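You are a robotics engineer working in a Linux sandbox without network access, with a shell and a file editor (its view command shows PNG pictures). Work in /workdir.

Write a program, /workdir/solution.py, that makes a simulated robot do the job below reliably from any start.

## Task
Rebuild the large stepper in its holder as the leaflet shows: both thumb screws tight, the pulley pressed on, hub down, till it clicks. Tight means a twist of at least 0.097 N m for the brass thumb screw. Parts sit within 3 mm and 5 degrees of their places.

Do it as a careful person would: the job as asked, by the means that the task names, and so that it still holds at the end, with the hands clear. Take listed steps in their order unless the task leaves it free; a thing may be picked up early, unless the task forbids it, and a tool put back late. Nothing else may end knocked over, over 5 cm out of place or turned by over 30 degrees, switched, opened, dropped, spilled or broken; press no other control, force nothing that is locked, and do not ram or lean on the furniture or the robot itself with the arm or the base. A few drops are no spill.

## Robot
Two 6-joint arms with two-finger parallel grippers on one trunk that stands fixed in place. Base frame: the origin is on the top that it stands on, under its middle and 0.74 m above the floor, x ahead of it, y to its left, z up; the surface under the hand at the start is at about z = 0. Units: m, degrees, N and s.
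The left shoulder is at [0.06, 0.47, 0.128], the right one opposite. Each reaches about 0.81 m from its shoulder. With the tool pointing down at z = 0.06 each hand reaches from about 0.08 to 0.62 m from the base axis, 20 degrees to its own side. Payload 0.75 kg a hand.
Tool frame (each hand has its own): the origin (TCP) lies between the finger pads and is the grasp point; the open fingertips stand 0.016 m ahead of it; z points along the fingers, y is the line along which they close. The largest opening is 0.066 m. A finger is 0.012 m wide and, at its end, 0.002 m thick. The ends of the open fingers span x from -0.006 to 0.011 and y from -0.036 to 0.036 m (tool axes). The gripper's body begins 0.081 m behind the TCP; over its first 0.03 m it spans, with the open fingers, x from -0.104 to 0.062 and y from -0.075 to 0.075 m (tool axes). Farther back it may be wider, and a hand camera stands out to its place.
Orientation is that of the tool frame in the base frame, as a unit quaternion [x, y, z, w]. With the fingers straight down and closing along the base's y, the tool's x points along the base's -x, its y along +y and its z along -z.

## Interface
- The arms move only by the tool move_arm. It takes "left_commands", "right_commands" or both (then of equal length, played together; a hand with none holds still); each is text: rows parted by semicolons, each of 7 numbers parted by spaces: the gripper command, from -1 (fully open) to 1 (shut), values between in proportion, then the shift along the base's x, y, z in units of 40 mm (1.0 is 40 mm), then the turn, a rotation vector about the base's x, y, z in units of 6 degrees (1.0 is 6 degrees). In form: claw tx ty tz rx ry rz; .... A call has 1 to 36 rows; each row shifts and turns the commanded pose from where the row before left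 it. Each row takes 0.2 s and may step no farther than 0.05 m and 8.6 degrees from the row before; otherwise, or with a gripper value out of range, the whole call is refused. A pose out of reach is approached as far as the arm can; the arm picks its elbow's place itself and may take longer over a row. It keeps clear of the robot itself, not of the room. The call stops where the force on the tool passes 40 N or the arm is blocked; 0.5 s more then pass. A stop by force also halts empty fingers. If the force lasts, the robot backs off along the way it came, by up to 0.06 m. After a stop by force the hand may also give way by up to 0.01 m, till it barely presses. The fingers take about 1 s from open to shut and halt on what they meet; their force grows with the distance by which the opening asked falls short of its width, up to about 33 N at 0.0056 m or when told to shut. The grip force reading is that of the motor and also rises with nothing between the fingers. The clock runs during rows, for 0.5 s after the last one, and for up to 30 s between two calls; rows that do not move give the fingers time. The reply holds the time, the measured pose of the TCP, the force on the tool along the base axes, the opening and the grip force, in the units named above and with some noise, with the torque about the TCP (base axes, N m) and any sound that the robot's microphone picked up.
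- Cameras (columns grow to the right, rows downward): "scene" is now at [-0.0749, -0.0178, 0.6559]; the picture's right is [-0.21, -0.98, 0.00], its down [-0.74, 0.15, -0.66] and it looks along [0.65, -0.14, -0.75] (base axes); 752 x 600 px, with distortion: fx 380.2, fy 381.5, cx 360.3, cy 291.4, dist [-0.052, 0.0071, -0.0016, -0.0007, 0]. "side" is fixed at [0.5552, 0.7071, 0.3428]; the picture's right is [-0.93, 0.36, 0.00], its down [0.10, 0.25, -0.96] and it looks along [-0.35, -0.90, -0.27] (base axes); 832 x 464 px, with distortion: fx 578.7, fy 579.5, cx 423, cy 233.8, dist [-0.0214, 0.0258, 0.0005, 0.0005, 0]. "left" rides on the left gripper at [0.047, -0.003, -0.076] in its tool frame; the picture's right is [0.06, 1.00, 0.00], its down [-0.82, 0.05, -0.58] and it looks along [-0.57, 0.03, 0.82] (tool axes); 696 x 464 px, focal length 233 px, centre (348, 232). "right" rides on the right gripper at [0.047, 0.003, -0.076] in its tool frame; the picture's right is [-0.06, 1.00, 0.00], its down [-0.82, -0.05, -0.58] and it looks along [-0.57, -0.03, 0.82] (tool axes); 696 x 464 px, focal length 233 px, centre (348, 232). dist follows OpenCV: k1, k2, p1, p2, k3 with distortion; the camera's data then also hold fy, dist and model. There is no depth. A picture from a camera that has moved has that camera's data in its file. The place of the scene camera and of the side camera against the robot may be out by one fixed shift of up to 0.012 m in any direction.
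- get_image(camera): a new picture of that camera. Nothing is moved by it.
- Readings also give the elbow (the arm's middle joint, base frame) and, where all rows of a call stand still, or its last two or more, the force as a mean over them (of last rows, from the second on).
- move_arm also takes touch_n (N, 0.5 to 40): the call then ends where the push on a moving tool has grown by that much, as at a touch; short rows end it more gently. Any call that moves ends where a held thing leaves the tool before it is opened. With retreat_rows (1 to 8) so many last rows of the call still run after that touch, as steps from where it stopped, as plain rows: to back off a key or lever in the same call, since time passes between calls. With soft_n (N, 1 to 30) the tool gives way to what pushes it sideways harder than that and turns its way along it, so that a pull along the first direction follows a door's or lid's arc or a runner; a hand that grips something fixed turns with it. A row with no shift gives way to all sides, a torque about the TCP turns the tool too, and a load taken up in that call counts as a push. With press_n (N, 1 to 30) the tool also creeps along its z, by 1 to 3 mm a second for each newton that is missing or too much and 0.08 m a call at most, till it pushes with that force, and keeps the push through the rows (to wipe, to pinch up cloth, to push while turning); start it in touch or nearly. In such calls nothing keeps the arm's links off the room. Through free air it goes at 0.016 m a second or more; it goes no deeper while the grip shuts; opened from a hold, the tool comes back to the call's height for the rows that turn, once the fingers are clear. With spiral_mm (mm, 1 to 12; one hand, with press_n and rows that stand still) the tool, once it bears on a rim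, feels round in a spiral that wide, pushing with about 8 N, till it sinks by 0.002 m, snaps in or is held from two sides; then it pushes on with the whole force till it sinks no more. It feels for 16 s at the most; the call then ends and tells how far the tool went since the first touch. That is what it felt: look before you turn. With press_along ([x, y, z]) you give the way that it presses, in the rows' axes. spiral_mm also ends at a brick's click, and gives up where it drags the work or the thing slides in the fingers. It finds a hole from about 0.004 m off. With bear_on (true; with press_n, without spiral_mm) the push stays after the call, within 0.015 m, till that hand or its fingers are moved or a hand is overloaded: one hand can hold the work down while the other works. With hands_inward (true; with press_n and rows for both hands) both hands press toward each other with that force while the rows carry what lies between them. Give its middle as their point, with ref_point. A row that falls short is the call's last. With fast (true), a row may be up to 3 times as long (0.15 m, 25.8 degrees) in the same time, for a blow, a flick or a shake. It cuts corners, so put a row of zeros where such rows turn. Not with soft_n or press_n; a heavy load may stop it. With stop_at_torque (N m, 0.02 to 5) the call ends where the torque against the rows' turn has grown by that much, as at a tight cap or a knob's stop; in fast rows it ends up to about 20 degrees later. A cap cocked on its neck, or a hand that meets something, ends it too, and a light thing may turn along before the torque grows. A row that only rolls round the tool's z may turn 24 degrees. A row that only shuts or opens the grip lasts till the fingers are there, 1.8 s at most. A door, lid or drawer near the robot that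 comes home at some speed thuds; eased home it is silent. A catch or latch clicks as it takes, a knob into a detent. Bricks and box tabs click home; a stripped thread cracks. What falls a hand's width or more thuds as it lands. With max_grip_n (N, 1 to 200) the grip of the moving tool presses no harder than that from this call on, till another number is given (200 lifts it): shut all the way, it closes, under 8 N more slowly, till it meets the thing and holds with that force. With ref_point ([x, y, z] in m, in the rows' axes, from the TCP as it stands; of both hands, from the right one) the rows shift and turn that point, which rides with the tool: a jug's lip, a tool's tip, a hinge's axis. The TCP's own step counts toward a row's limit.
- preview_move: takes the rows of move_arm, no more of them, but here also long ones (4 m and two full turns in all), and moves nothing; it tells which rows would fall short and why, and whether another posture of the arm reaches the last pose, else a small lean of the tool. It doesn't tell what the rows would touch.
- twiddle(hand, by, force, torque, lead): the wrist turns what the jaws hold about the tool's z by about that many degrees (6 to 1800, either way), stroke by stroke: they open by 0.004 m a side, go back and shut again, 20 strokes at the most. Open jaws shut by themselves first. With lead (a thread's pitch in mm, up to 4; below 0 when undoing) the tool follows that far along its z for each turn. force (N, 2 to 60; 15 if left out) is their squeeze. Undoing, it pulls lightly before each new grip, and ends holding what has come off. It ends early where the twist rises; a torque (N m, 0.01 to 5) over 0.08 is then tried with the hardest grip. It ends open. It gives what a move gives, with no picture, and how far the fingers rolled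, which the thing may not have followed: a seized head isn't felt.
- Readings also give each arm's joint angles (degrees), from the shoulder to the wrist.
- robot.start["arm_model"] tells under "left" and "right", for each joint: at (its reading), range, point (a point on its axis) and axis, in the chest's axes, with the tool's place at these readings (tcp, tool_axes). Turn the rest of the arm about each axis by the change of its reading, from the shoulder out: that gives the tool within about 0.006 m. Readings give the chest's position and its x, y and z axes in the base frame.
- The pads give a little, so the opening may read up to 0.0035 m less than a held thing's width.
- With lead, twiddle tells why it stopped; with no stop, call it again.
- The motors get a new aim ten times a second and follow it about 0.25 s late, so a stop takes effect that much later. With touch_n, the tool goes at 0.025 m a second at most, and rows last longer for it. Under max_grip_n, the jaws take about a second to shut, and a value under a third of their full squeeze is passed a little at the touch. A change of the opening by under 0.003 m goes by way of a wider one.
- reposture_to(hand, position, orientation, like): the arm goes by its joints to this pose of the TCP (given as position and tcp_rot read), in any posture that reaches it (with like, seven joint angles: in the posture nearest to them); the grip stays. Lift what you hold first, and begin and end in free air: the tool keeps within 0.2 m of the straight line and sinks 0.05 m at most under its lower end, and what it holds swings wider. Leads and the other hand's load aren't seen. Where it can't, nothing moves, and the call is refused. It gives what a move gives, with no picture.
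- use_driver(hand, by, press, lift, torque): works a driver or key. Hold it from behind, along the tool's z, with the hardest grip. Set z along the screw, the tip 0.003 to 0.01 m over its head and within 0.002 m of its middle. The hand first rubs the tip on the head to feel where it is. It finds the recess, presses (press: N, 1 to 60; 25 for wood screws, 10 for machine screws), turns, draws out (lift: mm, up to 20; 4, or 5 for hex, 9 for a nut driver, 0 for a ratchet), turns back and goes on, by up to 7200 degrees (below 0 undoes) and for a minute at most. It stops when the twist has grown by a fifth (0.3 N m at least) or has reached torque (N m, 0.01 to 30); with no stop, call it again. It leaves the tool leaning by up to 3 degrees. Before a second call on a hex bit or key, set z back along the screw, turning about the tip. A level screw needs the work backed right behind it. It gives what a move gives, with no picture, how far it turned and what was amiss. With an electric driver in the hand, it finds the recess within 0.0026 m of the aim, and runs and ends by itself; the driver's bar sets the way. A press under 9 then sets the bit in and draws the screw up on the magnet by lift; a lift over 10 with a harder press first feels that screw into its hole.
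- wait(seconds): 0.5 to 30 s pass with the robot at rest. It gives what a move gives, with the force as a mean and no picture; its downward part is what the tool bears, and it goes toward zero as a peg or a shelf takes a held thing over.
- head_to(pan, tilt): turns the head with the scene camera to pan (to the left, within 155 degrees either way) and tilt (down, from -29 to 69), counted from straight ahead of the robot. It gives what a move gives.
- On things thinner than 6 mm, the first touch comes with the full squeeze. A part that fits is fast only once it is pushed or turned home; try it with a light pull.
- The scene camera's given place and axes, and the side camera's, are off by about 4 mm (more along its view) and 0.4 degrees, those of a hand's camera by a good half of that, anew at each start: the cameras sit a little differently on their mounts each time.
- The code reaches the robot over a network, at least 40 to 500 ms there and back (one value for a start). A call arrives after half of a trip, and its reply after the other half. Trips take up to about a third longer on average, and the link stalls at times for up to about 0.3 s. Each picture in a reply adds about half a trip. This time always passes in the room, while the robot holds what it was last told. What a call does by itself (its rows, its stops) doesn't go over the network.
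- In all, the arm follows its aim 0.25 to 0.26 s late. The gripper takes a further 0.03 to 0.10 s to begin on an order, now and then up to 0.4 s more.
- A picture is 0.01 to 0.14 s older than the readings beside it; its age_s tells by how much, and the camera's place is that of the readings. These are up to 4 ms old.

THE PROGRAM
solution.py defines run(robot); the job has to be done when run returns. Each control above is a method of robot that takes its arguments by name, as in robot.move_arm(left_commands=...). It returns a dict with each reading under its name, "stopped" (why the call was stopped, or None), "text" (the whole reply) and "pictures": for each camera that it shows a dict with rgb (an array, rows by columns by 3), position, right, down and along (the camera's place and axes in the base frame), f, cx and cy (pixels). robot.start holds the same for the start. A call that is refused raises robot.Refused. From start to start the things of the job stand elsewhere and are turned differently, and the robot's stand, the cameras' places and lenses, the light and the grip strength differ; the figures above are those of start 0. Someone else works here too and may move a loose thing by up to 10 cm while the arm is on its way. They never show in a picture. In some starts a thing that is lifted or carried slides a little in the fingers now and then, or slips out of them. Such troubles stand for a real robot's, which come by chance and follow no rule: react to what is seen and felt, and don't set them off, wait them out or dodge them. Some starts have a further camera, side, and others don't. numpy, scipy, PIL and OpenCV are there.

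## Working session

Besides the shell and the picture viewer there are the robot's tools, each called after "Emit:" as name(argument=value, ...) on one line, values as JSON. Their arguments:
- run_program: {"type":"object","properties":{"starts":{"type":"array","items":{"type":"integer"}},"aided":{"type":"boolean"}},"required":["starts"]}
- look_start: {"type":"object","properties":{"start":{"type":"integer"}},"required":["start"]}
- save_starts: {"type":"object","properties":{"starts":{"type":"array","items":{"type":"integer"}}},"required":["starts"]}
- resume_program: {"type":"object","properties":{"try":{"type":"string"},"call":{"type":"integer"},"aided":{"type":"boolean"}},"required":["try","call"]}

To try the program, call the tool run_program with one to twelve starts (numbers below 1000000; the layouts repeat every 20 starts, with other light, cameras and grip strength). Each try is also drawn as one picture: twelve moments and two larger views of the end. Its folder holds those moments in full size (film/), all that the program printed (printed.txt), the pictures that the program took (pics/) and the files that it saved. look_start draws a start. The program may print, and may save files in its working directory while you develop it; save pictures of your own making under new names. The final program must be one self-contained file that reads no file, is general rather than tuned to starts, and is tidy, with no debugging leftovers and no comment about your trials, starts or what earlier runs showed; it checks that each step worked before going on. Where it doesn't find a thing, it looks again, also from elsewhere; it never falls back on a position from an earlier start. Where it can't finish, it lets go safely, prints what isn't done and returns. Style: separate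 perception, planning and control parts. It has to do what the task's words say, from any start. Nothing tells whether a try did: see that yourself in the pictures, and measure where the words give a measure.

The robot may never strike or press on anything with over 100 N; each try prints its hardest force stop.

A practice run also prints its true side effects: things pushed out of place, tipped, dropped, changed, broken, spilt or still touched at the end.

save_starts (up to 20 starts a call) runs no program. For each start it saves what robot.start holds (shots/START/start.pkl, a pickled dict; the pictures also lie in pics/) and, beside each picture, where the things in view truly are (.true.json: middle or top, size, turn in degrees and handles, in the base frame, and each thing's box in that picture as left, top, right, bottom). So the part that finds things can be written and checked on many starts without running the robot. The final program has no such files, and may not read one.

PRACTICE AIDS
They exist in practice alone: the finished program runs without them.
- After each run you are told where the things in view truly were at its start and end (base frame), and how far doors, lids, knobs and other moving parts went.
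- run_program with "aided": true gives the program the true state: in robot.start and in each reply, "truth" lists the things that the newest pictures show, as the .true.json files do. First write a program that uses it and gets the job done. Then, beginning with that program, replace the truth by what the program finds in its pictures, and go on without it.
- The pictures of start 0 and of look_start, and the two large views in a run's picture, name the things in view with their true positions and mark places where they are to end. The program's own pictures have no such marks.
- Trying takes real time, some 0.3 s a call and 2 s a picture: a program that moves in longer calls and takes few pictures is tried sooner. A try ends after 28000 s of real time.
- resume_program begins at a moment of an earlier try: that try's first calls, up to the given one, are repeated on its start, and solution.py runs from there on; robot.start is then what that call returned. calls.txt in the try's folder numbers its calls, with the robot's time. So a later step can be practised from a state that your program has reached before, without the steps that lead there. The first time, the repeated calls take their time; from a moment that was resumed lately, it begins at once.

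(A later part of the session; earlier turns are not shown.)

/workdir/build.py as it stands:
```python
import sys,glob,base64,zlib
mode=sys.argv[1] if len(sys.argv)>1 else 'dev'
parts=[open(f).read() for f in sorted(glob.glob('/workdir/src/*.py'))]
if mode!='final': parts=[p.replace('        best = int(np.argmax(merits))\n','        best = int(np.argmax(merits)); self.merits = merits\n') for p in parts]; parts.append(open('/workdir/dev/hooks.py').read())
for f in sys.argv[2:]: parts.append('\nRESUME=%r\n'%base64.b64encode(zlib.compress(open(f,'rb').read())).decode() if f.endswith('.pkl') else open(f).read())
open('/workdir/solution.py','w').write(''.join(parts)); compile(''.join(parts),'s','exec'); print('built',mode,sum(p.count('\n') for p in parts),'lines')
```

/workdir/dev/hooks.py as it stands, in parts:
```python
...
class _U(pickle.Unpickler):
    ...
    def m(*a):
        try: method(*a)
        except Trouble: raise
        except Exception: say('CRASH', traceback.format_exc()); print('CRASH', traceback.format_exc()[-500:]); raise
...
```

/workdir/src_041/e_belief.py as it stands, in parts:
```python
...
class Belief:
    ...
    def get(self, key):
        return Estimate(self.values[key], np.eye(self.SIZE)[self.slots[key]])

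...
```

Emit:
run_program(starts=[840,841,842,843,844,845,846,847,848,849,850,851])

```text
start 840: the program ran to its end; ended at 817 s after 571 calls; force stops 0; side effects: none; picture: runs/041_start840/film.png
truly, at the start (base frame, m): motor holder middle [0.42, 0.038, 0.009], turned -176.0 degrees; rear end cap middle [0.292, 0.219, 0.018], turned -18.0 degrees; wound stator middle [0.415, 0.257, 0.029], turned 68.0 degrees; toothed rotor middle [0.314, -0.292, 0.016], turned 3.0 degrees; front end cap middle [0.302, 0.048, 0.01], turned -6.0 degrees; brass thumb screw middle [0.423, -0.189, 0.049], turned -87.0 degrees; brass thumb screw middle [0.363, -0.192, 0.049], turned -87.0 degrees; blue belt pulley middle [0.273, -0.02, 0.009], turned -55.0 degrees; large stepper parts board middle [0.391, 0.224, 0.005], turned -77.0 degrees; large stepper parts board middle [0.356, -0.14, 0.022], turned -87.0 degrees; large stepper leaflet middle [0.63, 0.05, 0.133], turned -90.0 degrees; orange t-shirt middle [0.353, 0.593, 0.048], its own corners (two of the hem, then the upper outer ends) [[0.447, 0.601, 0.008], [0.342, 0.573, 0.006], [0.433, 0.722, 0.016], [0.422, 0.533, 0.005]], the middle of its top edge [0.242, 0.625, 0.009], 12% lying open
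truly, at the end (base frame, m): motor holder middle [0.42, 0.038, 0.009], turned -176.0 degrees; rear end cap middle [0.42, 0.041, 0.021], turned -177.0 degrees; wound stator middle [0.42, 0.038, 0.048], turned 3.0 degrees; toothed rotor middle [0.42, 0.038, 0.064], turned -109.0 degrees; front end cap middle [0.42, 0.038, 0.076], turned 3.0 degrees; brass thumb screw middle [0.44, 0.061, 0.061], turned -52.0 degrees; brass thumb screw middle [0.4, 0.015, 0.061], turned -91.0 degrees; blue belt pulley middle [0.42, 0.038, 0.097], turned -97.0 degrees; large stepper parts board middle [0.392, 0.224, 0.005], turned -77.0 degrees; large stepper parts board middle [0.355, -0.142, 0.022], turned -88.0 degrees; orange t-shirt middle [0.353, 0.593, 0.048], its own corners (two of the hem, then the upper outer ends) [[0.447, 0.601, 0.008], [0.342, 0.573, 0.006], [0.433, 0.722, 0.016], [0.422, 0.533, 0.005]], the middle of its top edge [0.242, 0.625, 0.009], 12% lying open; white laundry basket middle [0.455, 0.615, 0.043], turned -90.0 degrees; large stepper leaflet middle [0.63, 0.05, 0.133], turned -90.0 degrees; green t-shirt middle [0.561, 0.621, 0.05], its own corners (two of the hem, then the upper outer ends) [[0.463, 0.664, 0.006], [0.495, 0.646, 0.005], [0.464, 0.581, 0.034], [0.465, 0.596, 0.008]], the middle of its top edge [0.62, 0.6, 0.082], 13% lying open
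Trouble: the left arm was stopped: stopped in row 20 (left hand): the held thing left the tool; the commanded pose is now the measured one
Trouble: the left arm was stopped: stopped in row 26 (left hand): the held thing left the tool; the commanded pose is now the measured one
Trouble: the thumb screw doesn't get tight
Trouble: the left arm was stopped: stopped in row 14 (left hand): the held thing left the tool; the commanded pose is now the measured one

start 841: the program ran to its end; ended at 636 s after 490 calls; force stops 0; side effects: none; picture: runs/041_start841/film.png
truly, at the start (base frame, m): motor holder middle [0.312, 0.061, 0.009], turned 86.0 degrees; rear end cap middle [0.437, 0.262, 0.018], turned -108.0 degrees; wound stator middle [0.444, 0.177, 0.029], turned 173.0 degrees; toothed rotor middle [0.487, 0.031, 0.043], turned -172.0 degrees; front end cap middle [0.255, -0.222, 0.019], turned -155.0 degrees; brass thumb screw middle [0.4, -0.211, 0.049], turned -97.0 degrees; brass thumb screw middle [0.34, -0.204, 0.049], turned -97.0 degrees; blue belt pulley middle [0.418, 0.088, 0.009], turned -172.0 degrees; large stepper parts board middle [0.341, -0.152, 0.022], turned -97.0 degrees; large stepper parts board middle [0.37, 0.246, 0.005], turned -99.0 degrees; large stepper leaflet middle [0.63, 0.05, 0.133], turned -90.0 degrees
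truly, at the end (base frame, m): motor holder middle [0.312, 0.061, 0.009], turned 86.0 degrees; rear end cap middle [0.315, 0.061, 0.021], turned 85.0 degrees; wound stator middle [0.312, 0.061, 0.048], turned 85.0 degrees; toothed rotor middle [0.312, 0.061, 0.064], turned 169.0 degrees; front end cap middle [0.312, 0.061, 0.076], turned -94.0 degrees; brass thumb screw middle [0.292, 0.084, 0.061], turned -162.0 degrees; brass thumb screw middle [0.332, 0.038, 0.061], turned -107.0 degrees; blue belt pulley middle [0.312, 0.061, 0.097], turned 123.0 degrees; large stepper parts board middle [0.37, 0.246, 0.005], turned -99.0 degrees; large stepper parts board middle [0.34, -0.152, 0.022], turned -97.0 degrees; orange t-shirt middle [0.353, 0.592, 0.048], its own corners (two of the hem, then the upper outer ends) [[0.447, 0.601, 0.008], [0.343, 0.573, 0.006], [0.434, 0.721, 0.016], [0.422, 0.533, 0.005]], the middle of its top edge [0.243, 0.625, 0.009], 12% lying open; white laundry basket middle [0.455, 0.615, 0.043], turned -90.0 degrees; large stepper leaflet middle [0.63, 0.05, 0.133], turned -90.0 degrees; green t-shirt middle [0.561, 0.621, 0.05], its own corners (two of the hem, then the upper outer ends) [[0.463, 0.664, 0.006], [0.495, 0.645, 0.005], [0.464, 0.581, 0.034], [0.465, 0.596, 0.008]], the middle of its top edge [0.62, 0.6, 0.082], 13% lying open

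start 842: the program ran to its end; ended at 760 s after 501 calls; force stops 0; side effects: none; picture: runs/041_start842/film.png
truly, at the start (base frame, m): motor holder middle [0.278, 0.045, 0.009], turned 160.0 degrees; rear end cap middle [0.476, 0.255, 0.015], turned 92.0 degrees; wound stator middle [0.196, 0.273, 0.02], turned -12.0 degrees; toothed rotor middle [0.259, -0.166, 0.052], turned 153.0 degrees; front end cap middle [0.263, -0.081, 0.019], turned -80.0 degrees; brass thumb screw middle [0.42, -0.182, 0.049], turned -90.0 degrees; brass thumb screw middle [0.36, -0.182, 0.049], turned -90.0 degrees; blue belt pulley middle [0.36, -0.116, 0.018], turned 53.0 degrees; large stepper parts board middle [0.355, -0.13, 0.022], turned -90.0 degrees; large stepper parts board middle [0.355, 0.23, 0.005], turned -90.0 degrees; large stepper leaflet middle [0.591, -0.03, 0.133], turned -95.0 degrees
truly, at the end (base frame, m): motor holder middle [0.278, 0.045, 0.009], turned 160.0 degrees; rear end cap middle [0.279, 0.048, 0.021], turned 159.0 degrees; wound stator middle [0.278, 0.045, 0.048], turned -21.0 degrees; toothed rotor middle [0.278, 0.045, 0.064], turned 163.0 degrees; front end cap middle [0.278, 0.045, 0.076], turned -21.0 degrees; brass thumb screw middle [0.25, 0.033, 0.061], turned -133.0 degrees; brass thumb screw middle [0.306, 0.058, 0.061], turned -132.0 degrees; blue belt pulley middle [0.278, 0.045, 0.097], turned 130.0 degrees; large stepper parts board middle [0.355, 0.23, 0.005], turned -90.0 degrees; large stepper parts board middle [0.355, -0.13, 0.022], turned -90.0 degrees; orange t-shirt middle [0.353, 0.592, 0.048], its own corners (two of the hem, then the upper outer ends) [[0.447, 0.601, 0.008], [0.343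, 0.573, 0.006], [0.434, 0.721, 0.016], [0.422, 0.533, 0.005]], the middle of its top edge [0.243, 0.625, 0.009], 12% lying open; large stepper leaflet middle [0.591, -0.03, 0.133], turned -95.0 degrees; white laundry basket middle [0.455, 0.615, 0.043], turned -90.0 degrees; green t-shirt middle [0.561, 0.621, 0.05], its own corners (two of the hem, then the upper outer ends) [[0.463, 0.664, 0.006], [0.495, 0.645, 0.005], [0.464, 0.581, 0.034], [0.465, 0.596, 0.008]], the middle of its top edge [0.62, 0.6, 0.082], 13% lying open
Trouble: the pulley isn't where it was seen

start 843: the program ran to its end; ended at 694 s after 513 calls; force stops 0; side effects: none; picture: runs/041_start843/film.png
truly, at the start (base frame, m): motor holder middle [0.377, 0.052, 0.009], turned -91.0 degrees; rear end cap middle [0.318, 0.315, 0.018], turned 111.0 degrees; wound stator middle [0.141, 0.109, 0.02], turned 94.0 degrees; toothed rotor middle [0.379, 0.164, 0.052], turned -94.0 degrees; front end cap middle [0.517, -0.25, 0.01], turned -132.0 degrees; brass thumb screw middle [0.4, -0.215, 0.049], turned -94.0 degrees; brass thumb screw middle [0.34, -0.211, 0.049], turned -94.0 degrees; blue belt pulley middle [0.482, 0.082, 0.009], turned -35.0 degrees; large stepper parts board middle [0.339, -0.159, 0.022], turned -94.0 degrees; large stepper parts board middle [0.355, 0.23, 0.005], turned -90.0 degrees; large stepper leaflet middle [0.63, 0.05, 0.133], turned -90.0 degrees
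truly, at the end (base frame, m): motor holder middle [0.377, 0.053, 0.009], turned -91.0 degrees; rear end cap middle [0.373, 0.053, 0.021], turned -92.0 degrees; wound stator middle [0.377, 0.053, 0.048], turned 88.0 degrees; toothed rotor middle [0.377, 0.053, 0.064], turned -110.0 degrees; front end cap middle [0.377, 0.053, 0.076], turned -91.0 degrees; brass thumb screw middle [0.356, 0.075, 0.061], turned -155.0 degrees; brass thumb screw middle [0.397, 0.03, 0.061], turned -159.0 degrees; blue belt pulley middle [0.377, 0.053, 0.097], turned -5.0 degrees; large stepper parts board middle [0.355, 0.23, 0.005], turned -90.0 degrees; large stepper parts board middle [0.338, -0.159, 0.022], turned -94.0 degrees; orange t-shirt middle [0.353, 0.592, 0.048], its own corners (two of the hem, then the upper outer ends) [[0.447, 0.601, 0.008], [0.343, 0.573, 0.006], [0.434, 0.721, 0.016], [0.422, 0.533, 0.005]], the middle of its top edge [0.243, 0.625, 0.009], 12% lying open; white laundry basket middle [0.455, 0.615, 0.043], turned -90.0 degrees; large stepper leaflet middle [0.63, 0.05, 0.133], turned -90.0 degrees; green t-shirt middle [0.561, 0.621, 0.05], its own corners (two of the hem, then the upper outer ends) [[0.463, 0.664, 0.006], [0.495, 0.645, 0.005], [0.464, 0.581, 0.034], [0.465, 0.596, 0.008]], the middle of its top edge [0.62, 0.6, 0.082], 13% lying open

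start 844: the program ran to its end; ended at 1240 s after 728 calls; force stops 0; side effects: none; picture: runs/041_start844/film.png
truly, at the start (base frame, m): motor holder middle [0.377, 0.051, 0.009], turned -95.0 degrees; rear end cap middle [0.267, 0.093, 0.009], turned -175.0 degrees; wound stator middle [0.436, 0.324, 0.028], turned -47.0 degrees; toothed rotor middle [0.306, 0.242, 0.052], turned -176.0 degrees; front end cap middle [0.305, -0.093, 0.019], turned -67.0 degrees; brass thumb screw middle [0.444, -0.202, 0.049], turned -101.0 degrees; brass thumb screw middle [0.385, -0.191, 0.049], turned -101.0 degrees; blue belt pulley middle [0.24, -0.019, 0.009], turned -149.0 degrees; large stepper parts board middle [0.353, 0.239, 0.005], turned -94.0 degrees; large stepper parts board middle [0.39, -0.139, 0.022], turned -101.0 degrees; large stepper leaflet middle [0.625, 0.025, 0.133], turned -90.0 degrees; orange t-shirt middle [0.353, 0.592, 0.048], its own corners (two of the hem, then the upper outer ends) [[0.447, 0.601, 0.008], [0.343, 0.573, 0.006], [0.434, 0.721, 0.016], [0.422, 0.533, 0.005]], the middle of its top edge [0.243, 0.625, 0.009], 12% lying open
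truly, at the end (base frame, m): motor holder middle [0.377, 0.051, 0.009], turned -95.0 degrees; rear end cap middle [0.373, 0.051, 0.021], turned -95.0 degrees; wound stator middle [0.377, 0.051, 0.048], turned -95.0 degrees; toothed rotor middle [0.377, 0.052, 0.064], turned 164.0 degrees; front end cap middle [0.377, 0.052, 0.076], turned -96.0 degrees; brass thumb screw middle [0.357, 0.075, 0.061], turned -131.0 degrees; brass thumb screw middle [0.396, 0.028, 0.061], turned -102.0 degrees; blue belt pulley middle [0.377, 0.052, 0.097], turned -124.0 degrees; large stepper parts board middle [0.354, 0.238, 0.005], turned -94.0 degrees; large stepper parts board middle [0.389, -0.14, 0.022], turned -101.0 degrees; orange t-shirt middle [0.353, 0.592, 0.048], its own corners (two of the hem, then the upper outer ends) [[0.447, 0.601, 0.008], [0.343, 0.573, 0.006], [0.434, 0.721, 0.016], [0.422, 0.533, 0.005]], the middle of its top edge [0.243, 0.625, 0.009], 12% lying open; white laundry basket middle [0.455, 0.615, 0.043], turned -90.0 degrees; large stepper leaflet middle [0.625, 0.025, 0.133], turned -90.0 degrees; green t-shirt middle [0.561, 0.621, 0.05], its own corners (two of the hem, then the upper outer ends) [[0.463, 0.664, 0.006], [0.495, 0.645, 0.005], [0.464, 0.581, 0.034], [0.465, 0.596, 0.008]], the middle of its top edge [0.62, 0.6, 0.082], 13% lying open
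Trouble: the thumb screw isn't where it should be
Trouble: the thumb screw has left its place
Trouble: the right arm was stopped: stopped in row 9 (right hand): the held thing left the tool; the commanded pose is now the measured one
Trouble: the thumb screw isn't down on its seat
Trouble: the thumb screw doesn't get tight
Trouble: the left arm was stopped: stopped in row 14 (left hand): the held thing left the tool; the commanded pose is now the measured one
Trouble: the left arm was stopped: stopped in row 14 (left hand): the held thing left the tool; the commanded pose is now the measured one
Trouble: the thumb screw doesn't get tight

start 845: the program ran to its end; ended at 670 s after 487 calls; force stops 0; side effects: none; picture: runs/041_start845/film.png
truly, at the start (base frame, m): motor holder middle [0.406, -0.057, 0.009], turned -94.0 degrees; rear end cap middle [0.242, 0.056, 0.016], turned 125.0 degrees; wound stator middle [0.381, 0.207, 0.029], turned 118.0 degrees; toothed rotor middle [0.177, -0.025, 0.043], turned 122.0 degrees; front end cap middle [0.168, -0.209, 0.01], turned -136.0 degrees; brass thumb screw middle [0.437, -0.292, 0.049], turned -87.0 degrees; brass thumb screw middle [0.377, -0.295, 0.049], turned -87.0 degrees; blue belt pulley middle [0.312, -0.267, 0.018], turned 72.0 degrees; large stepper parts board middle [0.37, -0.244, 0.022], turned -87.0 degrees; large stepper parts board middle [0.353, 0.131, 0.005], turned -86.0 degrees; large stepper leaflet middle [0.625, -0.019, 0.133], turned -90.0 degrees
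truly, at the end (base frame, m): motor holder middle [0.406, -0.058, 0.009], turned -94.0 degrees; rear end cap middle [0.403, -0.057, 0.021], turned -95.0 degrees; wound stator middle [0.406, -0.057, 0.048], turned -95.0 degrees; toothed rotor middle [0.406, -0.057, 0.064], turned 100.0 degrees; front end cap middle [0.406, -0.057, 0.076], turned -96.0 degrees; brass thumb screw middle [0.387, -0.034, 0.061], turned -157.0 degrees; brass thumb screw middle [0.426, -0.081, 0.061], turned -142.0 degrees; blue belt pulley middle [0.406, -0.057, 0.097], turned 125.0 degrees; large stepper parts board middle [0.37, -0.244, 0.022], turned -87.0 degrees; orange t-shirt middle [0.353, 0.493, 0.048], its own corners (two of the hem, then the upper outer ends) [[0.447, 0.501, 0.008], [0.342, 0.473, 0.006], [0.433, 0.622, 0.016], [0.422, 0.433, 0.005]], the middle of its top edge [0.242, 0.525, 0.009], 12% lying open; large stepper parts board middle [0.353, 0.131, 0.005], turned -86.0 degrees; white laundry basket middle [0.455, 0.515, 0.043], turned -90.0 degrees; green t-shirt middle [0.561, 0.521, 0.05], its own corners (two of the hem, then the upper outer ends) [[0.463, 0.564, 0.006], [0.495, 0.546, 0.005], [0.464, 0.481, 0.034], [0.465, 0.496, 0.008]], the middle of its top edge [0.62, 0.5, 0.082], 13% lying open; large stepper leaflet middle [0.625, -0.019, 0.133], turned -90.0 degrees

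start 846: the program ran to its end; ended at 650 s after 481 calls; force stops 0; side effects: none; picture: runs/041_start846/film.png
truly, at the start (base frame, m): motor holder middle [0.419, -0.038, 0.009], turned -4.0 degrees; rear end cap middle [0.267, 0.201, 0.018], turned -117.0 degrees; wound stator middle [0.435, 0.147, 0.029], turned 107.0 degrees; toothed rotor middle [0.223, -0.025, 0.043], turned -42.0 degrees; front end cap middle [0.154, -0.244, 0.01], turned 123.0 degrees; brass thumb screw middle [0.425, -0.306, 0.049], turned -91.0 degrees; brass thumb screw middle [0.365, -0.305, 0.049], turned -91.0 degrees; blue belt pulley middle [0.231, -0.288, 0.009], turned -71.0 degrees; large stepper parts board middle [0.338, 0.144, 0.005], turned -90.0 degrees; large stepper parts board middle [0.361, -0.253, 0.022], turned -91.0 degrees; large stepper leaflet middle [0.612, -0.103, 0.133], turned -89.0 degrees; orange t-shirt middle [0.353, 0.493, 0.048], its own corners (two of the hem, then the upper outer ends) [[0.447, 0.501, 0.008], [0.342, 0.473, 0.006], [0.433, 0.622, 0.016], [0.422, 0.433, 0.005]], the middle of its top edge [0.242, 0.525, 0.009], 12% lying open
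truly, at the end (base frame, m): motor holder middle [0.419, -0.038, 0.009], turned -4.0 degrees; rear end cap middle [0.419, -0.042, 0.021], turned -5.0 degrees; wound stator middle [0.42, -0.038, 0.048], turned -5.0 degrees; toothed rotor middle [0.42, -0.038, 0.064], turned -63.0 degrees; front end cap middle [0.42, -0.038, 0.076], turned 175.0 degrees; brass thumb screw middle [0.396, -0.058, 0.061], turned -108.0 degrees; brass thumb screw middle [0.443, -0.019, 0.061], turned -87.0 degrees; blue belt pulley middle [0.42, -0.038, 0.097], turned -2.0 degrees; large stepper parts board middle [0.36, -0.253, 0.022], turned -91.0 degrees; orange t-shirt middle [0.353, 0.493, 0.048], its own corners (two of the hem, then the upper outer ends) [[0.447, 0.501, 0.008], [0.342, 0.473, 0.006], [0.433, 0.622, 0.016], [0.422, 0.433, 0.005]], the middle of its top edge [0.242, 0.525, 0.009], 12% lying open; large stepper parts board middle [0.338, 0.144, 0.005], turned -90.0 degrees; white laundry basket middle [0.455, 0.515, 0.043], turned -90.0 degrees; large stepper leaflet middle [0.612, -0.103, 0.133], turned -89.0 degrees; green t-shirt middle [0.561, 0.521, 0.05], its own corners (two of the hem, then the upper outer ends) [[0.463, 0.564, 0.006], [0.495, 0.546, 0.005], [0.464, 0.481, 0.034], [0.465, 0.496, 0.008]], the middle of its top edge [0.62, 0.5, 0.082], 13% lying open

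start 847: the program ran to its end; ended at 813 s after 483 calls; force stops 0; side effects: none; picture: runs/041_start847/film.png
truly, at the start (base frame, m): motor holder middle [0.44, 0.049, 0.009], turned 79.0 degrees; rear end cap middle [0.268, 0.235, 0.018], turned 133.0 degrees; wound stator middle [0.46, 0.206, 0.027], turned -34.0 degrees; toothed rotor middle [0.261, 0.085, 0.043], turned 3.0 degrees; front end cap middle [0.205, -0.136, 0.01], turned 99.0 degrees; brass thumb screw middle [0.444, -0.215, 0.049], turned -94.0 degrees; brass thumb screw middle [0.384, -0.21, 0.049], turned -94.0 degrees; blue belt pulley middle [0.238, -0.208, 0.009], turned 123.0 degrees; large stepper parts board middle [0.349, 0.241, 0.005], turned -99.0 degrees; large stepper parts board middle [0.383, -0.158, 0.022], turned -94.0 degrees; large stepper leaflet middle [0.623, 0.033, 0.133], turned -91.0 degrees; orange t-shirt middle [0.353, 0.592, 0.048], its own corners (two of the hem, then the upper outer ends) [[0.447, 0.601, 0.008], [0.343, 0.573, 0.006], [0.434, 0.721, 0.016], [0.422, 0.533, 0.005]], the middle of its top edge [0.243, 0.625, 0.009], 12% lying open
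truly, at the end (base frame, m): motor holder middle [0.44, 0.049, 0.009], turned 79.0 degrees; rear end cap middle [0.444, 0.048, 0.021], turned 79.0 degrees; wound stator middle [0.44, 0.049, 0.048], turned -101.0 degrees; toothed rotor middle [0.44, 0.049, 0.064], turned 5.0 degrees; front end cap middle [0.44, 0.049, 0.076], turned 78.0 degrees; brass thumb screw middle [0.457, 0.024, 0.061], turned -94.0 degrees; brass thumb screw middle [0.424, 0.074, 0.061], turned -93.0 degrees; blue belt pulley middle [0.44, 0.049, 0.097], turned -131.0 degrees; large stepper parts board middle [0.349, 0.241, 0.005], turned -99.0 degrees; large stepper parts board middle [0.383, -0.158, 0.022], turned -94.0 degrees; orange t-shirt middle [0.353, 0.592, 0.048], its own corners (two of the hem, then the upper outer ends) [[0.447, 0.601, 0.008], [0.343, 0.573, 0.006], [0.434, 0.721, 0.016], [0.422, 0.533, 0.005]], the middle of its top edge [0.243, 0.625, 0.009], 12% lying open; white laundry basket middle [0.455, 0.615, 0.043], turned -90.0 degrees; large stepper leaflet middle [0.623, 0.033, 0.133], turned -91.0 degrees; green t-shirt middle [0.561, 0.621, 0.05], its own corners (two of the hem, then the upper outer ends) [[0.463, 0.664, 0.006], [0.495, 0.645, 0.005], [0.464, 0.581, 0.034], [0.465, 0.596, 0.008]], the middle of its top edge [0.62, 0.6, 0.082], 13% lying open

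start 848: the program ran to its end; ended at 719 s after 595 calls; force stops 0; side effects: none; picture: runs/041_start848/film.png
truly, at the start (base frame, m): motor holder middle [0.392, 0.042, 0.009], turned -86.0 degrees; rear end cap middle [0.228, 0.01, 0.009], turned -179.0 degrees; wound stator middle [0.421, 0.256, 0.029], turned -114.0 degrees; toothed rotor middle [0.324, -0.257, 0.043], turned 86.0 degrees; front end cap middle [0.473, -0.285, 0.01], turned 56.0 degrees; brass thumb screw middle [0.42, -0.182, 0.049], turned -90.0 degrees; brass thumb screw middle [0.36, -0.182, 0.049], turned -90.0 degrees; blue belt pulley middle [0.449, -0.099, 0.018], turned -133.0 degrees; large stepper parts board middle [0.355, -0.13, 0.022], turned -90.0 degrees; large stepper parts board middle [0.34, 0.225, 0.005], turned -82.0 degrees; large stepper leaflet middle [0.619, 0.091, 0.133], turned -94.0 degrees
truly, at the end (base frame, m): motor holder middle [0.392, 0.042, 0.009], turned -86.0 degrees; rear end cap middle [0.389, 0.042, 0.021], turned -87.0 degrees; wound stator middle [0.392, 0.042, 0.048], turned -87.0 degrees; toothed rotor middle [0.392, 0.042, 0.064], turned 135.0 degrees; front end cap middle [0.392, 0.042, 0.076], turned -86.0 degrees; brass thumb screw middle [0.369, 0.062, 0.061], turned -67.0 degrees; brass thumb screw middle [0.415, 0.022, 0.061], turned -158.0 degrees; blue belt pulley middle [0.392, 0.042, 0.097], turned -130.0 degrees; large stepper parts board middle [0.34, 0.225, 0.005], turned -82.0 degrees; large stepper parts board middle [0.354, -0.131, 0.022], turned -90.0 degrees; orange t-shirt middle [0.353, 0.593, 0.048], its own corners (two of the hem, then the upper outer ends) [[0.447, 0.601, 0.008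], [0.342, 0.573, 0.006], [0.433, 0.722, 0.016], [0.422, 0.533, 0.005]], the middle of its top edge [0.242, 0.625, 0.009], 12% lying open; large stepper leaflet middle [0.619, 0.091, 0.133], turned -94.0 degrees; white laundry basket middle [0.455, 0.615, 0.043], turned -90.0 degrees; green t-shirt middle [0.561, 0.621, 0.05], its own corners (two of the hem, then the upper outer ends) [[0.463, 0.664, 0.006], [0.495, 0.646, 0.005], [0.464, 0.581, 0.034], [0.465, 0.596, 0.008]], the middle of its top edge [0.62, 0.6, 0.082], 13% lying open

start 849: the program ran to its end; ended at 758 s after 555 calls; force stops 0; side effects: none; picture: runs/041_start849/film.png
truly, at the start (base frame, m): motor holder middle [0.36, 0.046, 0.009], turned 23.0 degrees; rear end cap middle [0.4, 0.325, 0.018], turned -174.0 degrees; wound stator middle [0.209, 0.09, 0.02], turned -95.0 degrees; toothed rotor middle [0.236, -0.153, 0.043], turned -173.0 degrees; front end cap middle [0.463, -0.304, 0.01], turned -126.0 degrees; brass thumb screw middle [0.42, -0.182, 0.049], turned -90.0 degrees; brass thumb screw middle [0.36, -0.182, 0.049], turned -90.0 degrees; blue belt pulley middle [0.275, 0.176, 0.018], turned -177.0 degrees; large stepper parts board middle [0.355, -0.13, 0.022], turned -90.0 degrees; large stepper leaflet middle [0.579, 0.071, 0.133], turned -91.0 degrees; large stepper parts board middle [0.341, 0.256, 0.005], turned -82.0 degrees
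truly, at the end (base frame, m): motor holder middle [0.36, 0.046, 0.009], turned 23.0 degrees; rear end cap middle [0.361, 0.043, 0.021], turned 22.0 degrees; wound stator middle [0.36, 0.046, 0.048], turned -158.0 degrees; toothed rotor middle [0.36, 0.046, 0.064], turned -135.0 degrees; front end cap middle [0.36, 0.046, 0.076], turned -157.0 degrees; brass thumb screw middle [0.348, 0.018, 0.061], turned 107.0 degrees; brass thumb screw middle [0.372, 0.074, 0.061], turned -70.0 degrees; blue belt pulley middle [0.36, 0.046, 0.097], turned 162.0 degrees; large stepper parts board middle [0.341, 0.256, 0.005], turned -82.0 degrees; large stepper parts board middle [0.355, -0.131, 0.022], turned -90.0 degrees; orange t-shirt middle [0.353, 0.593, 0.048], its own corners (two of the hem, then the upper outer ends) [[0.447, 0.601, 0.008], [0.342, 0.573, 0.006], [0.433, 0.722, 0.016], [0.422, 0.533, 0.005]], the middle of its top edge [0.242, 0.625, 0.009], 12% lying open; large stepper leaflet middle [0.579, 0.071, 0.133], turned -91.0 degrees; white laundry basket middle [0.455, 0.615, 0.043], turned -90.0 degrees
Trouble: the front end cap isn't where it should be
Trouble: the thumb screw doesn't get tight
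Trouble: the left arm was stopped: stopped in row 14 (left hand): the held thing left the tool; the commanded pose is now the measured one

start 850: the program ran to its end; ended at 754 s after 553 calls; force stops 0; side effects: none; picture: runs/041_start850/film.png
truly, at the start (base frame, m): motor holder middle [0.269, 0.03, 0.009], turned 2.0 degrees; rear end cap middle [0.199, 0.195, 0.009], turned -149.0 degrees; wound stator middle [0.433, 0.326, 0.029], turned 154.0 degrees; toothed rotor middle [0.179, -0.156, 0.016], turned -90.0 degrees; front end cap middle [0.468, 0.064, 0.01], turned 84.0 degrees; brass thumb screw middle [0.42, -0.183, 0.049], turned -87.0 degrees; brass thumb screw middle [0.36, -0.187, 0.049], turned -87.0 degrees; blue belt pulley middle [0.383, -0.278, 0.009], turned -173.0 degrees; large stepper parts board middle [0.353, -0.135, 0.022], turned -87.0 degrees; large stepper parts board middle [0.351, 0.256, 0.005], turned -78.0 degrees; large stepper leaflet middle [0.627, 0.049, 0.133], turned -88.0 degrees; orange t-shirt middle [0.353, 0.593, 0.048], its own corners (two of the hem, then the upper outer ends) [[0.447, 0.601, 0.008], [0.342, 0.573, 0.006], [0.433, 0.722, 0.016], [0.422, 0.533, 0.005]], the middle of its top edge [0.242, 0.625, 0.009], 12% lying open
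truly, at the end (base frame, m): motor holder middle [0.269, 0.03, 0.009], turned 2.0 degrees; rear end cap middle [0.269, 0.026, 0.021], turned 1.0 degrees; wound stator middle [0.269, 0.03, 0.048], turned -179.0 degrees; toothed rotor middle [0.269, 0.03, 0.064], turned -16.0 degrees; front end cap middle [0.269, 0.03, 0.076], turned 1.0 degrees; brass thumb screw middle [0.248, 0.008, 0.061], turned -141.0 degrees; brass thumb screw middle [0.29, 0.051, 0.061], turned -116.0 degrees; blue belt pulley middle [0.269, 0.03, 0.097], turned -118.0 degrees; large stepper parts board middle [0.351, 0.256, 0.005], turned -78.0 degrees; large stepper parts board middle [0.352, -0.135, 0.022], turned -87.0 degrees; orange t-shirt middle [0.353, 0.593, 0.048], its own corners (two of the hem, then the upper outer ends) [[0.447, 0.601, 0.008], [0.342, 0.573, 0.006], [0.433, 0.722, 0.016], [0.422, 0.533, 0.005]], the middle of its top edge [0.242, 0.625, 0.009], 12% lying open; white laundry basket middle [0.455, 0.615, 0.043], turned -90.0 degrees; large stepper leaflet middle [0.627, 0.049, 0.133], turned -88.0 degrees; green t-shirt middle [0.561, 0.621, 0.05], its own corners (two of the hem, then the upper outer ends) [[0.463, 0.664, 0.006], [0.495, 0.646, 0.005], [0.464, 0.581, 0.034], [0.465, 0.596, 0.008]], the middle of its top edge [0.62, 0.6, 0.082], 13% lying open
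Trouble: the rotor has slid in the fingers

start 851: the program ran to its end; ended at 844 s after 538 calls; force stops 0; side effects: none; picture: runs/041_start851/film.png
truly, at the start (base frame, m): motor holder middle [0.36, -0.013, 0.009], turned -88.0 degrees; rear end cap middle [0.186, -0.052, 0.009], turned 84.0 degrees; wound stator middle [0.176, 0.044, 0.02], turned -149.0 degrees; toothed rotor middle [0.367, 0.058, 0.023], turned 21.0 degrees; front end cap middle [0.2, -0.225, 0.019], turned -102.0 degrees; brass thumb screw middle [0.354, -0.252, 0.049], turned -88.0 degrees; brass thumb screw middle [0.294, -0.253, 0.049], turned -88.0 degrees; blue belt pulley middle [0.42, -0.216, 0.009], turned -65.0 degrees; large stepper parts board middle [0.3, 0.183, 0.005], turned -90.0 degrees; large stepper parts board middle [0.287, -0.202, 0.022], turned -88.0 degrees; large stepper leaflet middle [0.568, 0.028, 0.133], turned -87.0 degrees
truly, at the end (base frame, m): motor holder middle [0.36, -0.013, 0.009], turned -88.0 degrees; rear end cap middle [0.357, -0.013, 0.021], turned -89.0 degrees; wound stator middle [0.36, -0.013, 0.048], turned -89.0 degrees; toothed rotor middle [0.36, -0.013, 0.064], turned 82.0 degrees; front end cap middle [0.36, -0.013, 0.076], turned -89.0 degrees; brass thumb screw middle [0.338, 0.008, 0.061], turned -164.0 degrees; brass thumb screw middle [0.382, -0.034, 0.061], turned -139.0 degrees; blue belt pulley middle [0.36, -0.013, 0.097], turned 26.0 degrees; large stepper parts board middle [0.287, -0.202, 0.022], turned -88.0 degrees; large stepper parts board middle [0.299, 0.191, 0.005], turned -88.0 degrees; orange t-shirt middle [0.303, 0.542, 0.048], its own corners (two of the hem, then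 the upper outer ends) [[0.397, 0.551, 0.008], [0.293, 0.523, 0.006], [0.383, 0.671, 0.016], [0.372, 0.483, 0.005]], the middle of its top edge [0.193, 0.575, 0.008], 12% lying open; white laundry basket middle [0.405, 0.565, 0.043], turned -90.0 degrees; green t-shirt middle [0.511, 0.571, 0.05], its own corners (two of the hem, then the upper outer ends) [[0.413, 0.614, 0.006], [0.445, 0.595, 0.005], [0.414, 0.531, 0.034], [0.415, 0.546, 0.008]], the middle of its top edge [0.57, 0.55, 0.082], 13% lying open; large stepper leaflet middle [0.568, 0.028, 0.133], turned -87.0 degrees
Trouble: the stator isn't where it should be
```

```bash
cd /workdir && python - <<'E'
import re
for s in range(840,852):
    ls=[l.split() for l in open(f'runs/041_start{s}/calls.txt')]
    seq=''.join({'move_arm':'m','get_image':'I','head_to':'H'}.get(l[3],'?') for l in ls)
    print(s,[len(m.group()) for m in re.finditer('m{4,}',seq)])
E
cat dev/scr.py dev/past.py; python build.py dev
```

```text
840 [6, 5, 4, 9, 9, 9, 9, 9, 9, 9, 21, 9, 9, 9, 9, 9, 9, 9, 20, 6, 7, 20, 21]
841 [9, 9, 9, 9, 9, 9, 9, 12, 21, 9, 9, 9, 9, 9, 9, 9, 17, 21]
842 [9, 9, 9, 9, 9, 9, 9, 18, 21, 9, 9, 9, 9, 9, 9, 9, 15, 22]
843 [9, 9, 9, 9, 9, 9, 9, 20, 21, 9, 9, 9, 9, 9, 9, 9, 18, 21]
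844 [5, 4, 21, 9, 9, 9, 9, 9, 9, 6, 6, 7, 17, 12, 22, 21, 9, 9, 9, 9, 9, 9, 9, 18, 21]
845 [9, 9, 9, 9, 9, 9, 9, 20, 21, 9, 9, 9, 9, 9, 9, 9, 20, 21]
846 [9, 9, 9, 9, 9, 9, 9, 14, 21, 9, 9, 9, 9, 9, 9, 9, 20]
847 [9, 9, 9, 9, 9, 9, 9, 20, 21, 9, 9, 9, 9, 9, 9, 9, 8, 19]
848 [9, 9, 9, 9, 9, 9, 9, 13, 11, 20, 18, 19, 9, 9, 9, 9, 9, 9, 9, 15, 20, 22, 22]
849 [9, 9, 9, 9, 9, 9, 9, 13, 21, 9, 9, 9, 9, 9, 9, 9, 21, 6, 7, 21]
850 [4, 4, 9, 9, 9, 9, 9, 9, 9, 22, 9, 9, 9, 9, 9, 9, 9, 17, 21]
851 [4, 4, 9, 9, 9, 9, 9, 9, 9, 20, 22, 9, 9, 9, 9, 9, 9, 9, 22]
from lib import *
run=sys.argv[1]; L,D=load(run); last=None; a=int(sys.argv[2]) if len(sys.argv)>2 else 0
for n,e in enumerate(L):
    if n<a: continue
    k=e['kw']
    for h in('left','right'):
        t=k.get(h+'_commands')
        if t:
            r=rows_of(t)
            if np.abs(r[:,1:4]).max()==0 and np.abs(r[:,4:]).max()>0 and r[0,0]>0: print(n,'   roll %.0f'%(np.linalg.norm(r[:,4:].sum(0))*6),'grip',e[h+'_grasp_force'],'tw',e[h+'_wrist_torque'][2],(e['stopped'] or '')[:20])
    if e['call']=='get_image' and e.get('truth'):
        s=[(t['name'][:9],t['centre'] if 'screw' in t['name'] else '',t['yaw']) for t in e['truth'] if t['name'] in('brass thumb screw','rear end cap','front end cap','wound stator','motor holder')]
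        s=sorted(s,key=lambda x:(x[0],x[1][1] if x[1] else 0))
        if s!=last: print(n,s)
        last=s
from lib import *
import re,os
for f in sorted(glob.glob('/workdir/runs/%s/trace.txt'%sys.argv[1])):
    run=f.split('/')[3]
    if not os.path.exists(f.replace('trace.txt','log.pkl')): continue
    T=open(f).read(); starts=[int(x) for x in re.findall(r'\[\s*(\d+)[^\n]*== tighten',T)]
    if not starts: continue
    L,D=load(run); firm={int(n):x for n,x in re.findall(r'\[\s*(\d+)[^\n]*FIRM (\[.*?\])',T)}
    seq=[{},{}]; grip=max(max(e.get('left_grasp_force',0),e.get('right_grasp_force',0)) for e in L[starts[0]:])
    for n,e in enumerate(L):
        if n<starts[0]-1 or e['call']!='get_image' or not e.get('truth'): continue
        h=[t for t in e['truth'] if t['name']=='motor holder']; s=[t for t in e['truth'] if 'screw' in t['name']]
        if h: H=h[0]
        for t in s:
            k=int((turn(-Z*H['yaw']*DEG)[:2,:2]@(np.array(t['centre'])-H['centre'])[:2])[0]>0); seq[k][n]=t['yaw']
    print(run,'grip',grip)
    for s in seq:
        ns=sorted(s); out=[]; tot=0; 
        for a,b in zip(ns,ns[1:]):
            d=(s[a]-s[b]+30)%360-30; tot+=d; fs=[max(eval(x)) for n,x in firm.items() if a<=n<b]
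            if abs(d)>2 or fs: out.append('%d%s'%(tot,'(F%.2f)'%max(fs) if fs else ''))
        print('    ',' '.join(out))
built dev 2585 lines
```

Emit:
run_program(starts=[840,844,848,849], aided=true)

```text
start 840: the program ran to its end; ended at 748 s after 523 calls; force stops 0; side effects: none; picture: runs/042_start840/film.png
truly, at the start (base frame, m): motor holder middle [0.42, 0.038, 0.009], turned -176.0 degrees; rear end cap middle [0.292, 0.219, 0.018], turned -18.0 degrees; wound stator middle [0.415, 0.257, 0.029], turned 68.0 degrees; toothed rotor middle [0.314, -0.292, 0.016], turned 3.0 degrees; front end cap middle [0.302, 0.048, 0.01], turned -6.0 degrees; brass thumb screw middle [0.423, -0.189, 0.049], turned -87.0 degrees; brass thumb screw middle [0.363, -0.192, 0.049], turned -87.0 degrees; blue belt pulley middle [0.273, -0.02, 0.009], turned -55.0 degrees; large stepper parts board middle [0.391, 0.224, 0.005], turned -77.0 degrees; large stepper parts board middle [0.356, -0.14, 0.022], turned -87.0 degrees; large stepper leaflet middle [0.63, 0.05, 0.133], turned -90.0 degrees; orange t-shirt middle [0.353, 0.593, 0.048], its own corners (two of the hem, then the upper outer ends) [[0.447, 0.601, 0.008], [0.342, 0.573, 0.006], [0.433, 0.722, 0.016], [0.422, 0.533, 0.005]], the middle of its top edge [0.242, 0.625, 0.009], 12% lying open
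truly, at the end (base frame, m): motor holder middle [0.42, 0.038, 0.009], turned -176.0 degrees; rear end cap middle [0.42, 0.041, 0.021], turned -177.0 degrees; wound stator middle [0.42, 0.038, 0.048], turned 4.0 degrees; toothed rotor middle [0.42, 0.038, 0.064], turned -113.0 degrees; front end cap middle [0.42, 0.038, 0.076], turned 3.0 degrees; brass thumb screw middle [0.44, 0.061, 0.061], turned -74.0 degrees; brass thumb screw middle [0.4, 0.015, 0.061], turned -150.0 degrees; blue belt pulley middle [0.42, 0.038, 0.097], turned -36.0 degrees; large stepper parts board middle [0.392, 0.224, 0.005], turned -77.0 degrees; large stepper parts board middle [0.355, -0.142, 0.022], turned -88.0 degrees; orange t-shirt middle [0.353, 0.593, 0.048], its own corners (two of the hem, then the upper outer ends) [[0.447, 0.601, 0.008], [0.342, 0.573, 0.006], [0.433, 0.722, 0.016], [0.422, 0.533, 0.005]], the middle of its top edge [0.242, 0.625, 0.009], 12% lying open; white laundry basket middle [0.455, 0.615, 0.043], turned -90.0 degrees; large stepper leaflet middle [0.63, 0.05, 0.133], turned -90.0 degrees; green t-shirt middle [0.561, 0.621, 0.05], its own corners (two of the hem, then the upper outer ends) [[0.463, 0.664, 0.006], [0.495, 0.646, 0.005], [0.464, 0.581, 0.034], [0.465, 0.596, 0.008]], the middle of its top edge [0.62, 0.6, 0.082], 13% lying open
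Trouble: the left arm was stopped: stopped in row 7 (left hand): the held thing left the tool; the commanded pose is now the measured one
Trouble: the left arm was stopped: stopped in row 3 (left hand): the held thing left the tool; the commanded pose is now the measured one
END left 0 twists [0.137, 0.125] calls 524 robot 748 s real 1537 s cpu 57 s

start 844: the program ran to its end; ended at 1285 s after 750 calls; force stops 0; side effects: none; picture: runs/042_start844/film.png
truly, at the start (base frame, m): motor holder middle [0.377, 0.051, 0.009], turned -95.0 degrees; rear end cap middle [0.267, 0.093, 0.009], turned -175.0 degrees; wound stator middle [0.436, 0.324, 0.028], turned -47.0 degrees; toothed rotor middle [0.306, 0.242, 0.052], turned -176.0 degrees; front end cap middle [0.305, -0.093, 0.019], turned -67.0 degrees; brass thumb screw middle [0.444, -0.202, 0.049], turned -101.0 degrees; brass thumb screw middle [0.385, -0.191, 0.049], turned -101.0 degrees; blue belt pulley middle [0.24, -0.019, 0.009], turned -149.0 degrees; large stepper parts board middle [0.353, 0.239, 0.005], turned -94.0 degrees; large stepper parts board middle [0.39, -0.139, 0.022], turned -101.0 degrees; large stepper leaflet middle [0.625, 0.025, 0.133], turned -90.0 degrees; orange t-shirt middle [0.353, 0.592, 0.048], its own corners (two of the hem, then the upper outer ends) [[0.447, 0.601, 0.008], [0.343, 0.573, 0.006], [0.434, 0.721, 0.016], [0.422, 0.533, 0.005]], the middle of its top edge [0.243, 0.625, 0.009], 12% lying open
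truly, at the end (base frame, m): motor holder middle [0.377, 0.051, 0.009], turned -95.0 degrees; rear end cap middle [0.374, 0.051, 0.021], turned -96.0 degrees; wound stator middle [0.377, 0.051, 0.048], turned -95.0 degrees; toothed rotor middle [0.377, 0.051, 0.064], turned 163.0 degrees; front end cap middle [0.377, 0.051, 0.076], turned -95.0 degrees; brass thumb screw middle [0.358, 0.074, 0.061], turned 154.0 degrees; brass thumb screw middle [0.396, 0.027, 0.061], turned -96.0 degrees; blue belt pulley middle [0.377, 0.051, 0.097], turned -124.0 degrees; large stepper parts board middle [0.354, 0.238, 0.005], turned -94.0 degrees; large stepper parts board middle [0.389, -0.14, 0.022], turned -101.0 degrees; orange t-shirt middle [0.353, 0.592, 0.048], its own corners (two of the hem, then the upper outer ends) [[0.447, 0.601, 0.008], [0.343, 0.573, 0.006], [0.434, 0.721, 0.016], [0.422, 0.533, 0.005]], the middle of its top edge [0.243, 0.625, 0.009], 12% lying open; white laundry basket middle [0.455, 0.615, 0.043], turned -90.0 degrees; large stepper leaflet middle [0.625, 0.025, 0.133], turned -90.0 degrees
Trouble: the thumb screw isn't where it should be
Trouble: the thumb screw has left its place
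Trouble: the thumb screw isn't in its hole
Trouble: the right arm was stopped: stopped in row 6 (right hand): the held thing left the tool; the commanded pose is now the measured one
Trouble: the thumb screw isn't where it should be
Trouble: the thumb screw doesn't get tight
Trouble: the thumb screw doesn't get tight
Trouble: the left arm was stopped: stopped in row 9 (left hand): the held thing left the tool; the commanded pose is now the measured one
END left 0 twists [0.121, 0.13] calls 751 robot 1285 s real 2578 s cpu 83 s

start 848: the program ran to its end; ended at 676 s after 541 calls; force stops 0; side effects: none; picture: runs/042_start848/film.png
truly, at the start (base frame, m): motor holder middle [0.392, 0.042, 0.009], turned -86.0 degrees; rear end cap middle [0.228, 0.01, 0.009], turned -179.0 degrees; wound stator middle [0.421, 0.256, 0.029], turned -114.0 degrees; toothed rotor middle [0.324, -0.257, 0.043], turned 86.0 degrees; front end cap middle [0.473, -0.285, 0.01], turned 56.0 degrees; brass thumb screw middle [0.42, -0.182, 0.049], turned -90.0 degrees; brass thumb screw middle [0.36, -0.182, 0.049], turned -90.0 degrees; blue belt pulley middle [0.449, -0.099, 0.018], turned -133.0 degrees; large stepper parts board middle [0.355, -0.13, 0.022], turned -90.0 degrees; large stepper parts board middle [0.34, 0.225, 0.005], turned -82.0 degrees; large stepper leaflet middle [0.619, 0.091, 0.133], turned -94.0 degrees
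truly, at the end (base frame, m): motor holder middle [0.392, 0.042, 0.009], turned -86.0 degrees; rear end cap middle [0.389, 0.042, 0.021], turned -87.0 degrees; wound stator middle [0.392, 0.042, 0.048], turned -87.0 degrees; toothed rotor middle [0.392, 0.042, 0.064], turned 146.0 degrees; front end cap middle [0.392, 0.042, 0.076], turned -86.0 degrees; brass thumb screw middle [0.369, 0.062, 0.061], turned -74.0 degrees; brass thumb screw middle [0.415, 0.022, 0.061], turned -158.0 degrees; blue belt pulley middle [0.392, 0.042, 0.097], turned -130.0 degrees; large stepper parts board middle [0.34, 0.225, 0.005], turned -82.0 degrees; large stepper parts board middle [0.355, -0.131, 0.022], turned -90.0 degrees; orange t-shirt middle [0.353, 0.593, 0.048], its own corners (two of the hem, then the upper outer ends) [[0.447, 0.601, 0.008], [0.342, 0.573, 0.006], [0.433, 0.722, 0.016], [0.422, 0.533, 0.005]], the middle of its top edge [0.242, 0.625, 0.009], 12% lying open; large stepper leaflet middle [0.619, 0.091, 0.133], turned -94.0 degrees; white laundry basket middle [0.455, 0.615, 0.043], turned -90.0 degrees; green t-shirt middle [0.561, 0.621, 0.05], its own corners (two of the hem, then the upper outer ends) [[0.463, 0.664, 0.006], [0.495, 0.646, 0.005], [0.464, 0.581, 0.034], [0.465, 0.596, 0.008]], the middle of its top edge [0.62, 0.6, 0.082], 13% lying open
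END left 0 twists [0.123, 0.123] calls 542 robot 676 s real 1490 s cpu 42 s

start 849: the program ran to its end; ended at 760 s after 522 calls; force stops 0; side effects: none; picture: runs/042_start849/film.png
truly, at the start (base frame, m): motor holder middle [0.36, 0.046, 0.009], turned 23.0 degrees; rear end cap middle [0.4, 0.325, 0.018], turned -174.0 degrees; wound stator middle [0.209, 0.09, 0.02], turned -95.0 degrees; toothed rotor middle [0.236, -0.153, 0.043], turned -173.0 degrees; front end cap middle [0.463, -0.304, 0.01], turned -126.0 degrees; brass thumb screw middle [0.42, -0.182, 0.049], turned -90.0 degrees; brass thumb screw middle [0.36, -0.182, 0.049], turned -90.0 degrees; blue belt pulley middle [0.275, 0.176, 0.018], turned -177.0 degrees; large stepper parts board middle [0.355, -0.13, 0.022], turned -90.0 degrees; large stepper leaflet middle [0.579, 0.071, 0.133], turned -91.0 degrees; large stepper parts board middle [0.341, 0.256, 0.005], turned -82.0 degrees
truly, at the end (base frame, m): motor holder middle [0.36, 0.046, 0.009], turned 23.0 degrees; rear end cap middle [0.361, 0.043, 0.021], turned 22.0 degrees; wound stator middle [0.36, 0.046, 0.048], turned -158.0 degrees; toothed rotor middle [0.36, 0.046, 0.064], turned -136.0 degrees; front end cap middle [0.36, 0.046, 0.076], turned 22.0 degrees; brass thumb screw middle [0.348, 0.018, 0.061], turned -132.0 degrees; brass thumb screw middle [0.372, 0.074, 0.061], turned -57.0 degrees; blue belt pulley middle [0.36, 0.046, 0.097], turned 160.0 degrees; large stepper parts board middle [0.341, 0.256, 0.005], turned -82.0 degrees; large stepper parts board middle [0.355, -0.13, 0.022], turned -90.0 degrees; orange t-shirt middle [0.353, 0.593, 0.048], its own corners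 (two of the hem, then the upper outer ends) [[0.447, 0.601, 0.008], [0.342, 0.573, 0.006], [0.433, 0.722, 0.016], [0.422, 0.533, 0.005]], the middle of its top edge [0.242, 0.625, 0.009], 12% lying open; large stepper leaflet middle [0.579, 0.071, 0.133], turned -91.0 degrees; white laundry basket middle [0.455, 0.615, 0.043], turned -90.0 degrees; green t-shirt middle [0.561, 0.621, 0.05], its own corners (two of the hem, then the upper outer ends) [[0.463, 0.664, 0.006], [0.495, 0.646, 0.005], [0.464, 0.581, 0.034], [0.465, 0.596, 0.008]], the middle of its top edge [0.62, 0.6, 0.082], 13% lying open
Trouble: the front end cap has slid in the fingers
Trouble: the right arm was stopped: stopped in row 13 (right hand): the held thing left the tool; the commanded pose is now the measured one
Trouble: the right arm was stopped: stopped in row 20 (right hand): the held thing left the tool; the commanded pose is now the measured one
END left 0 twists [0.146, 0.157] calls 523 robot 760 s real 1541 s cpu 57 s
```

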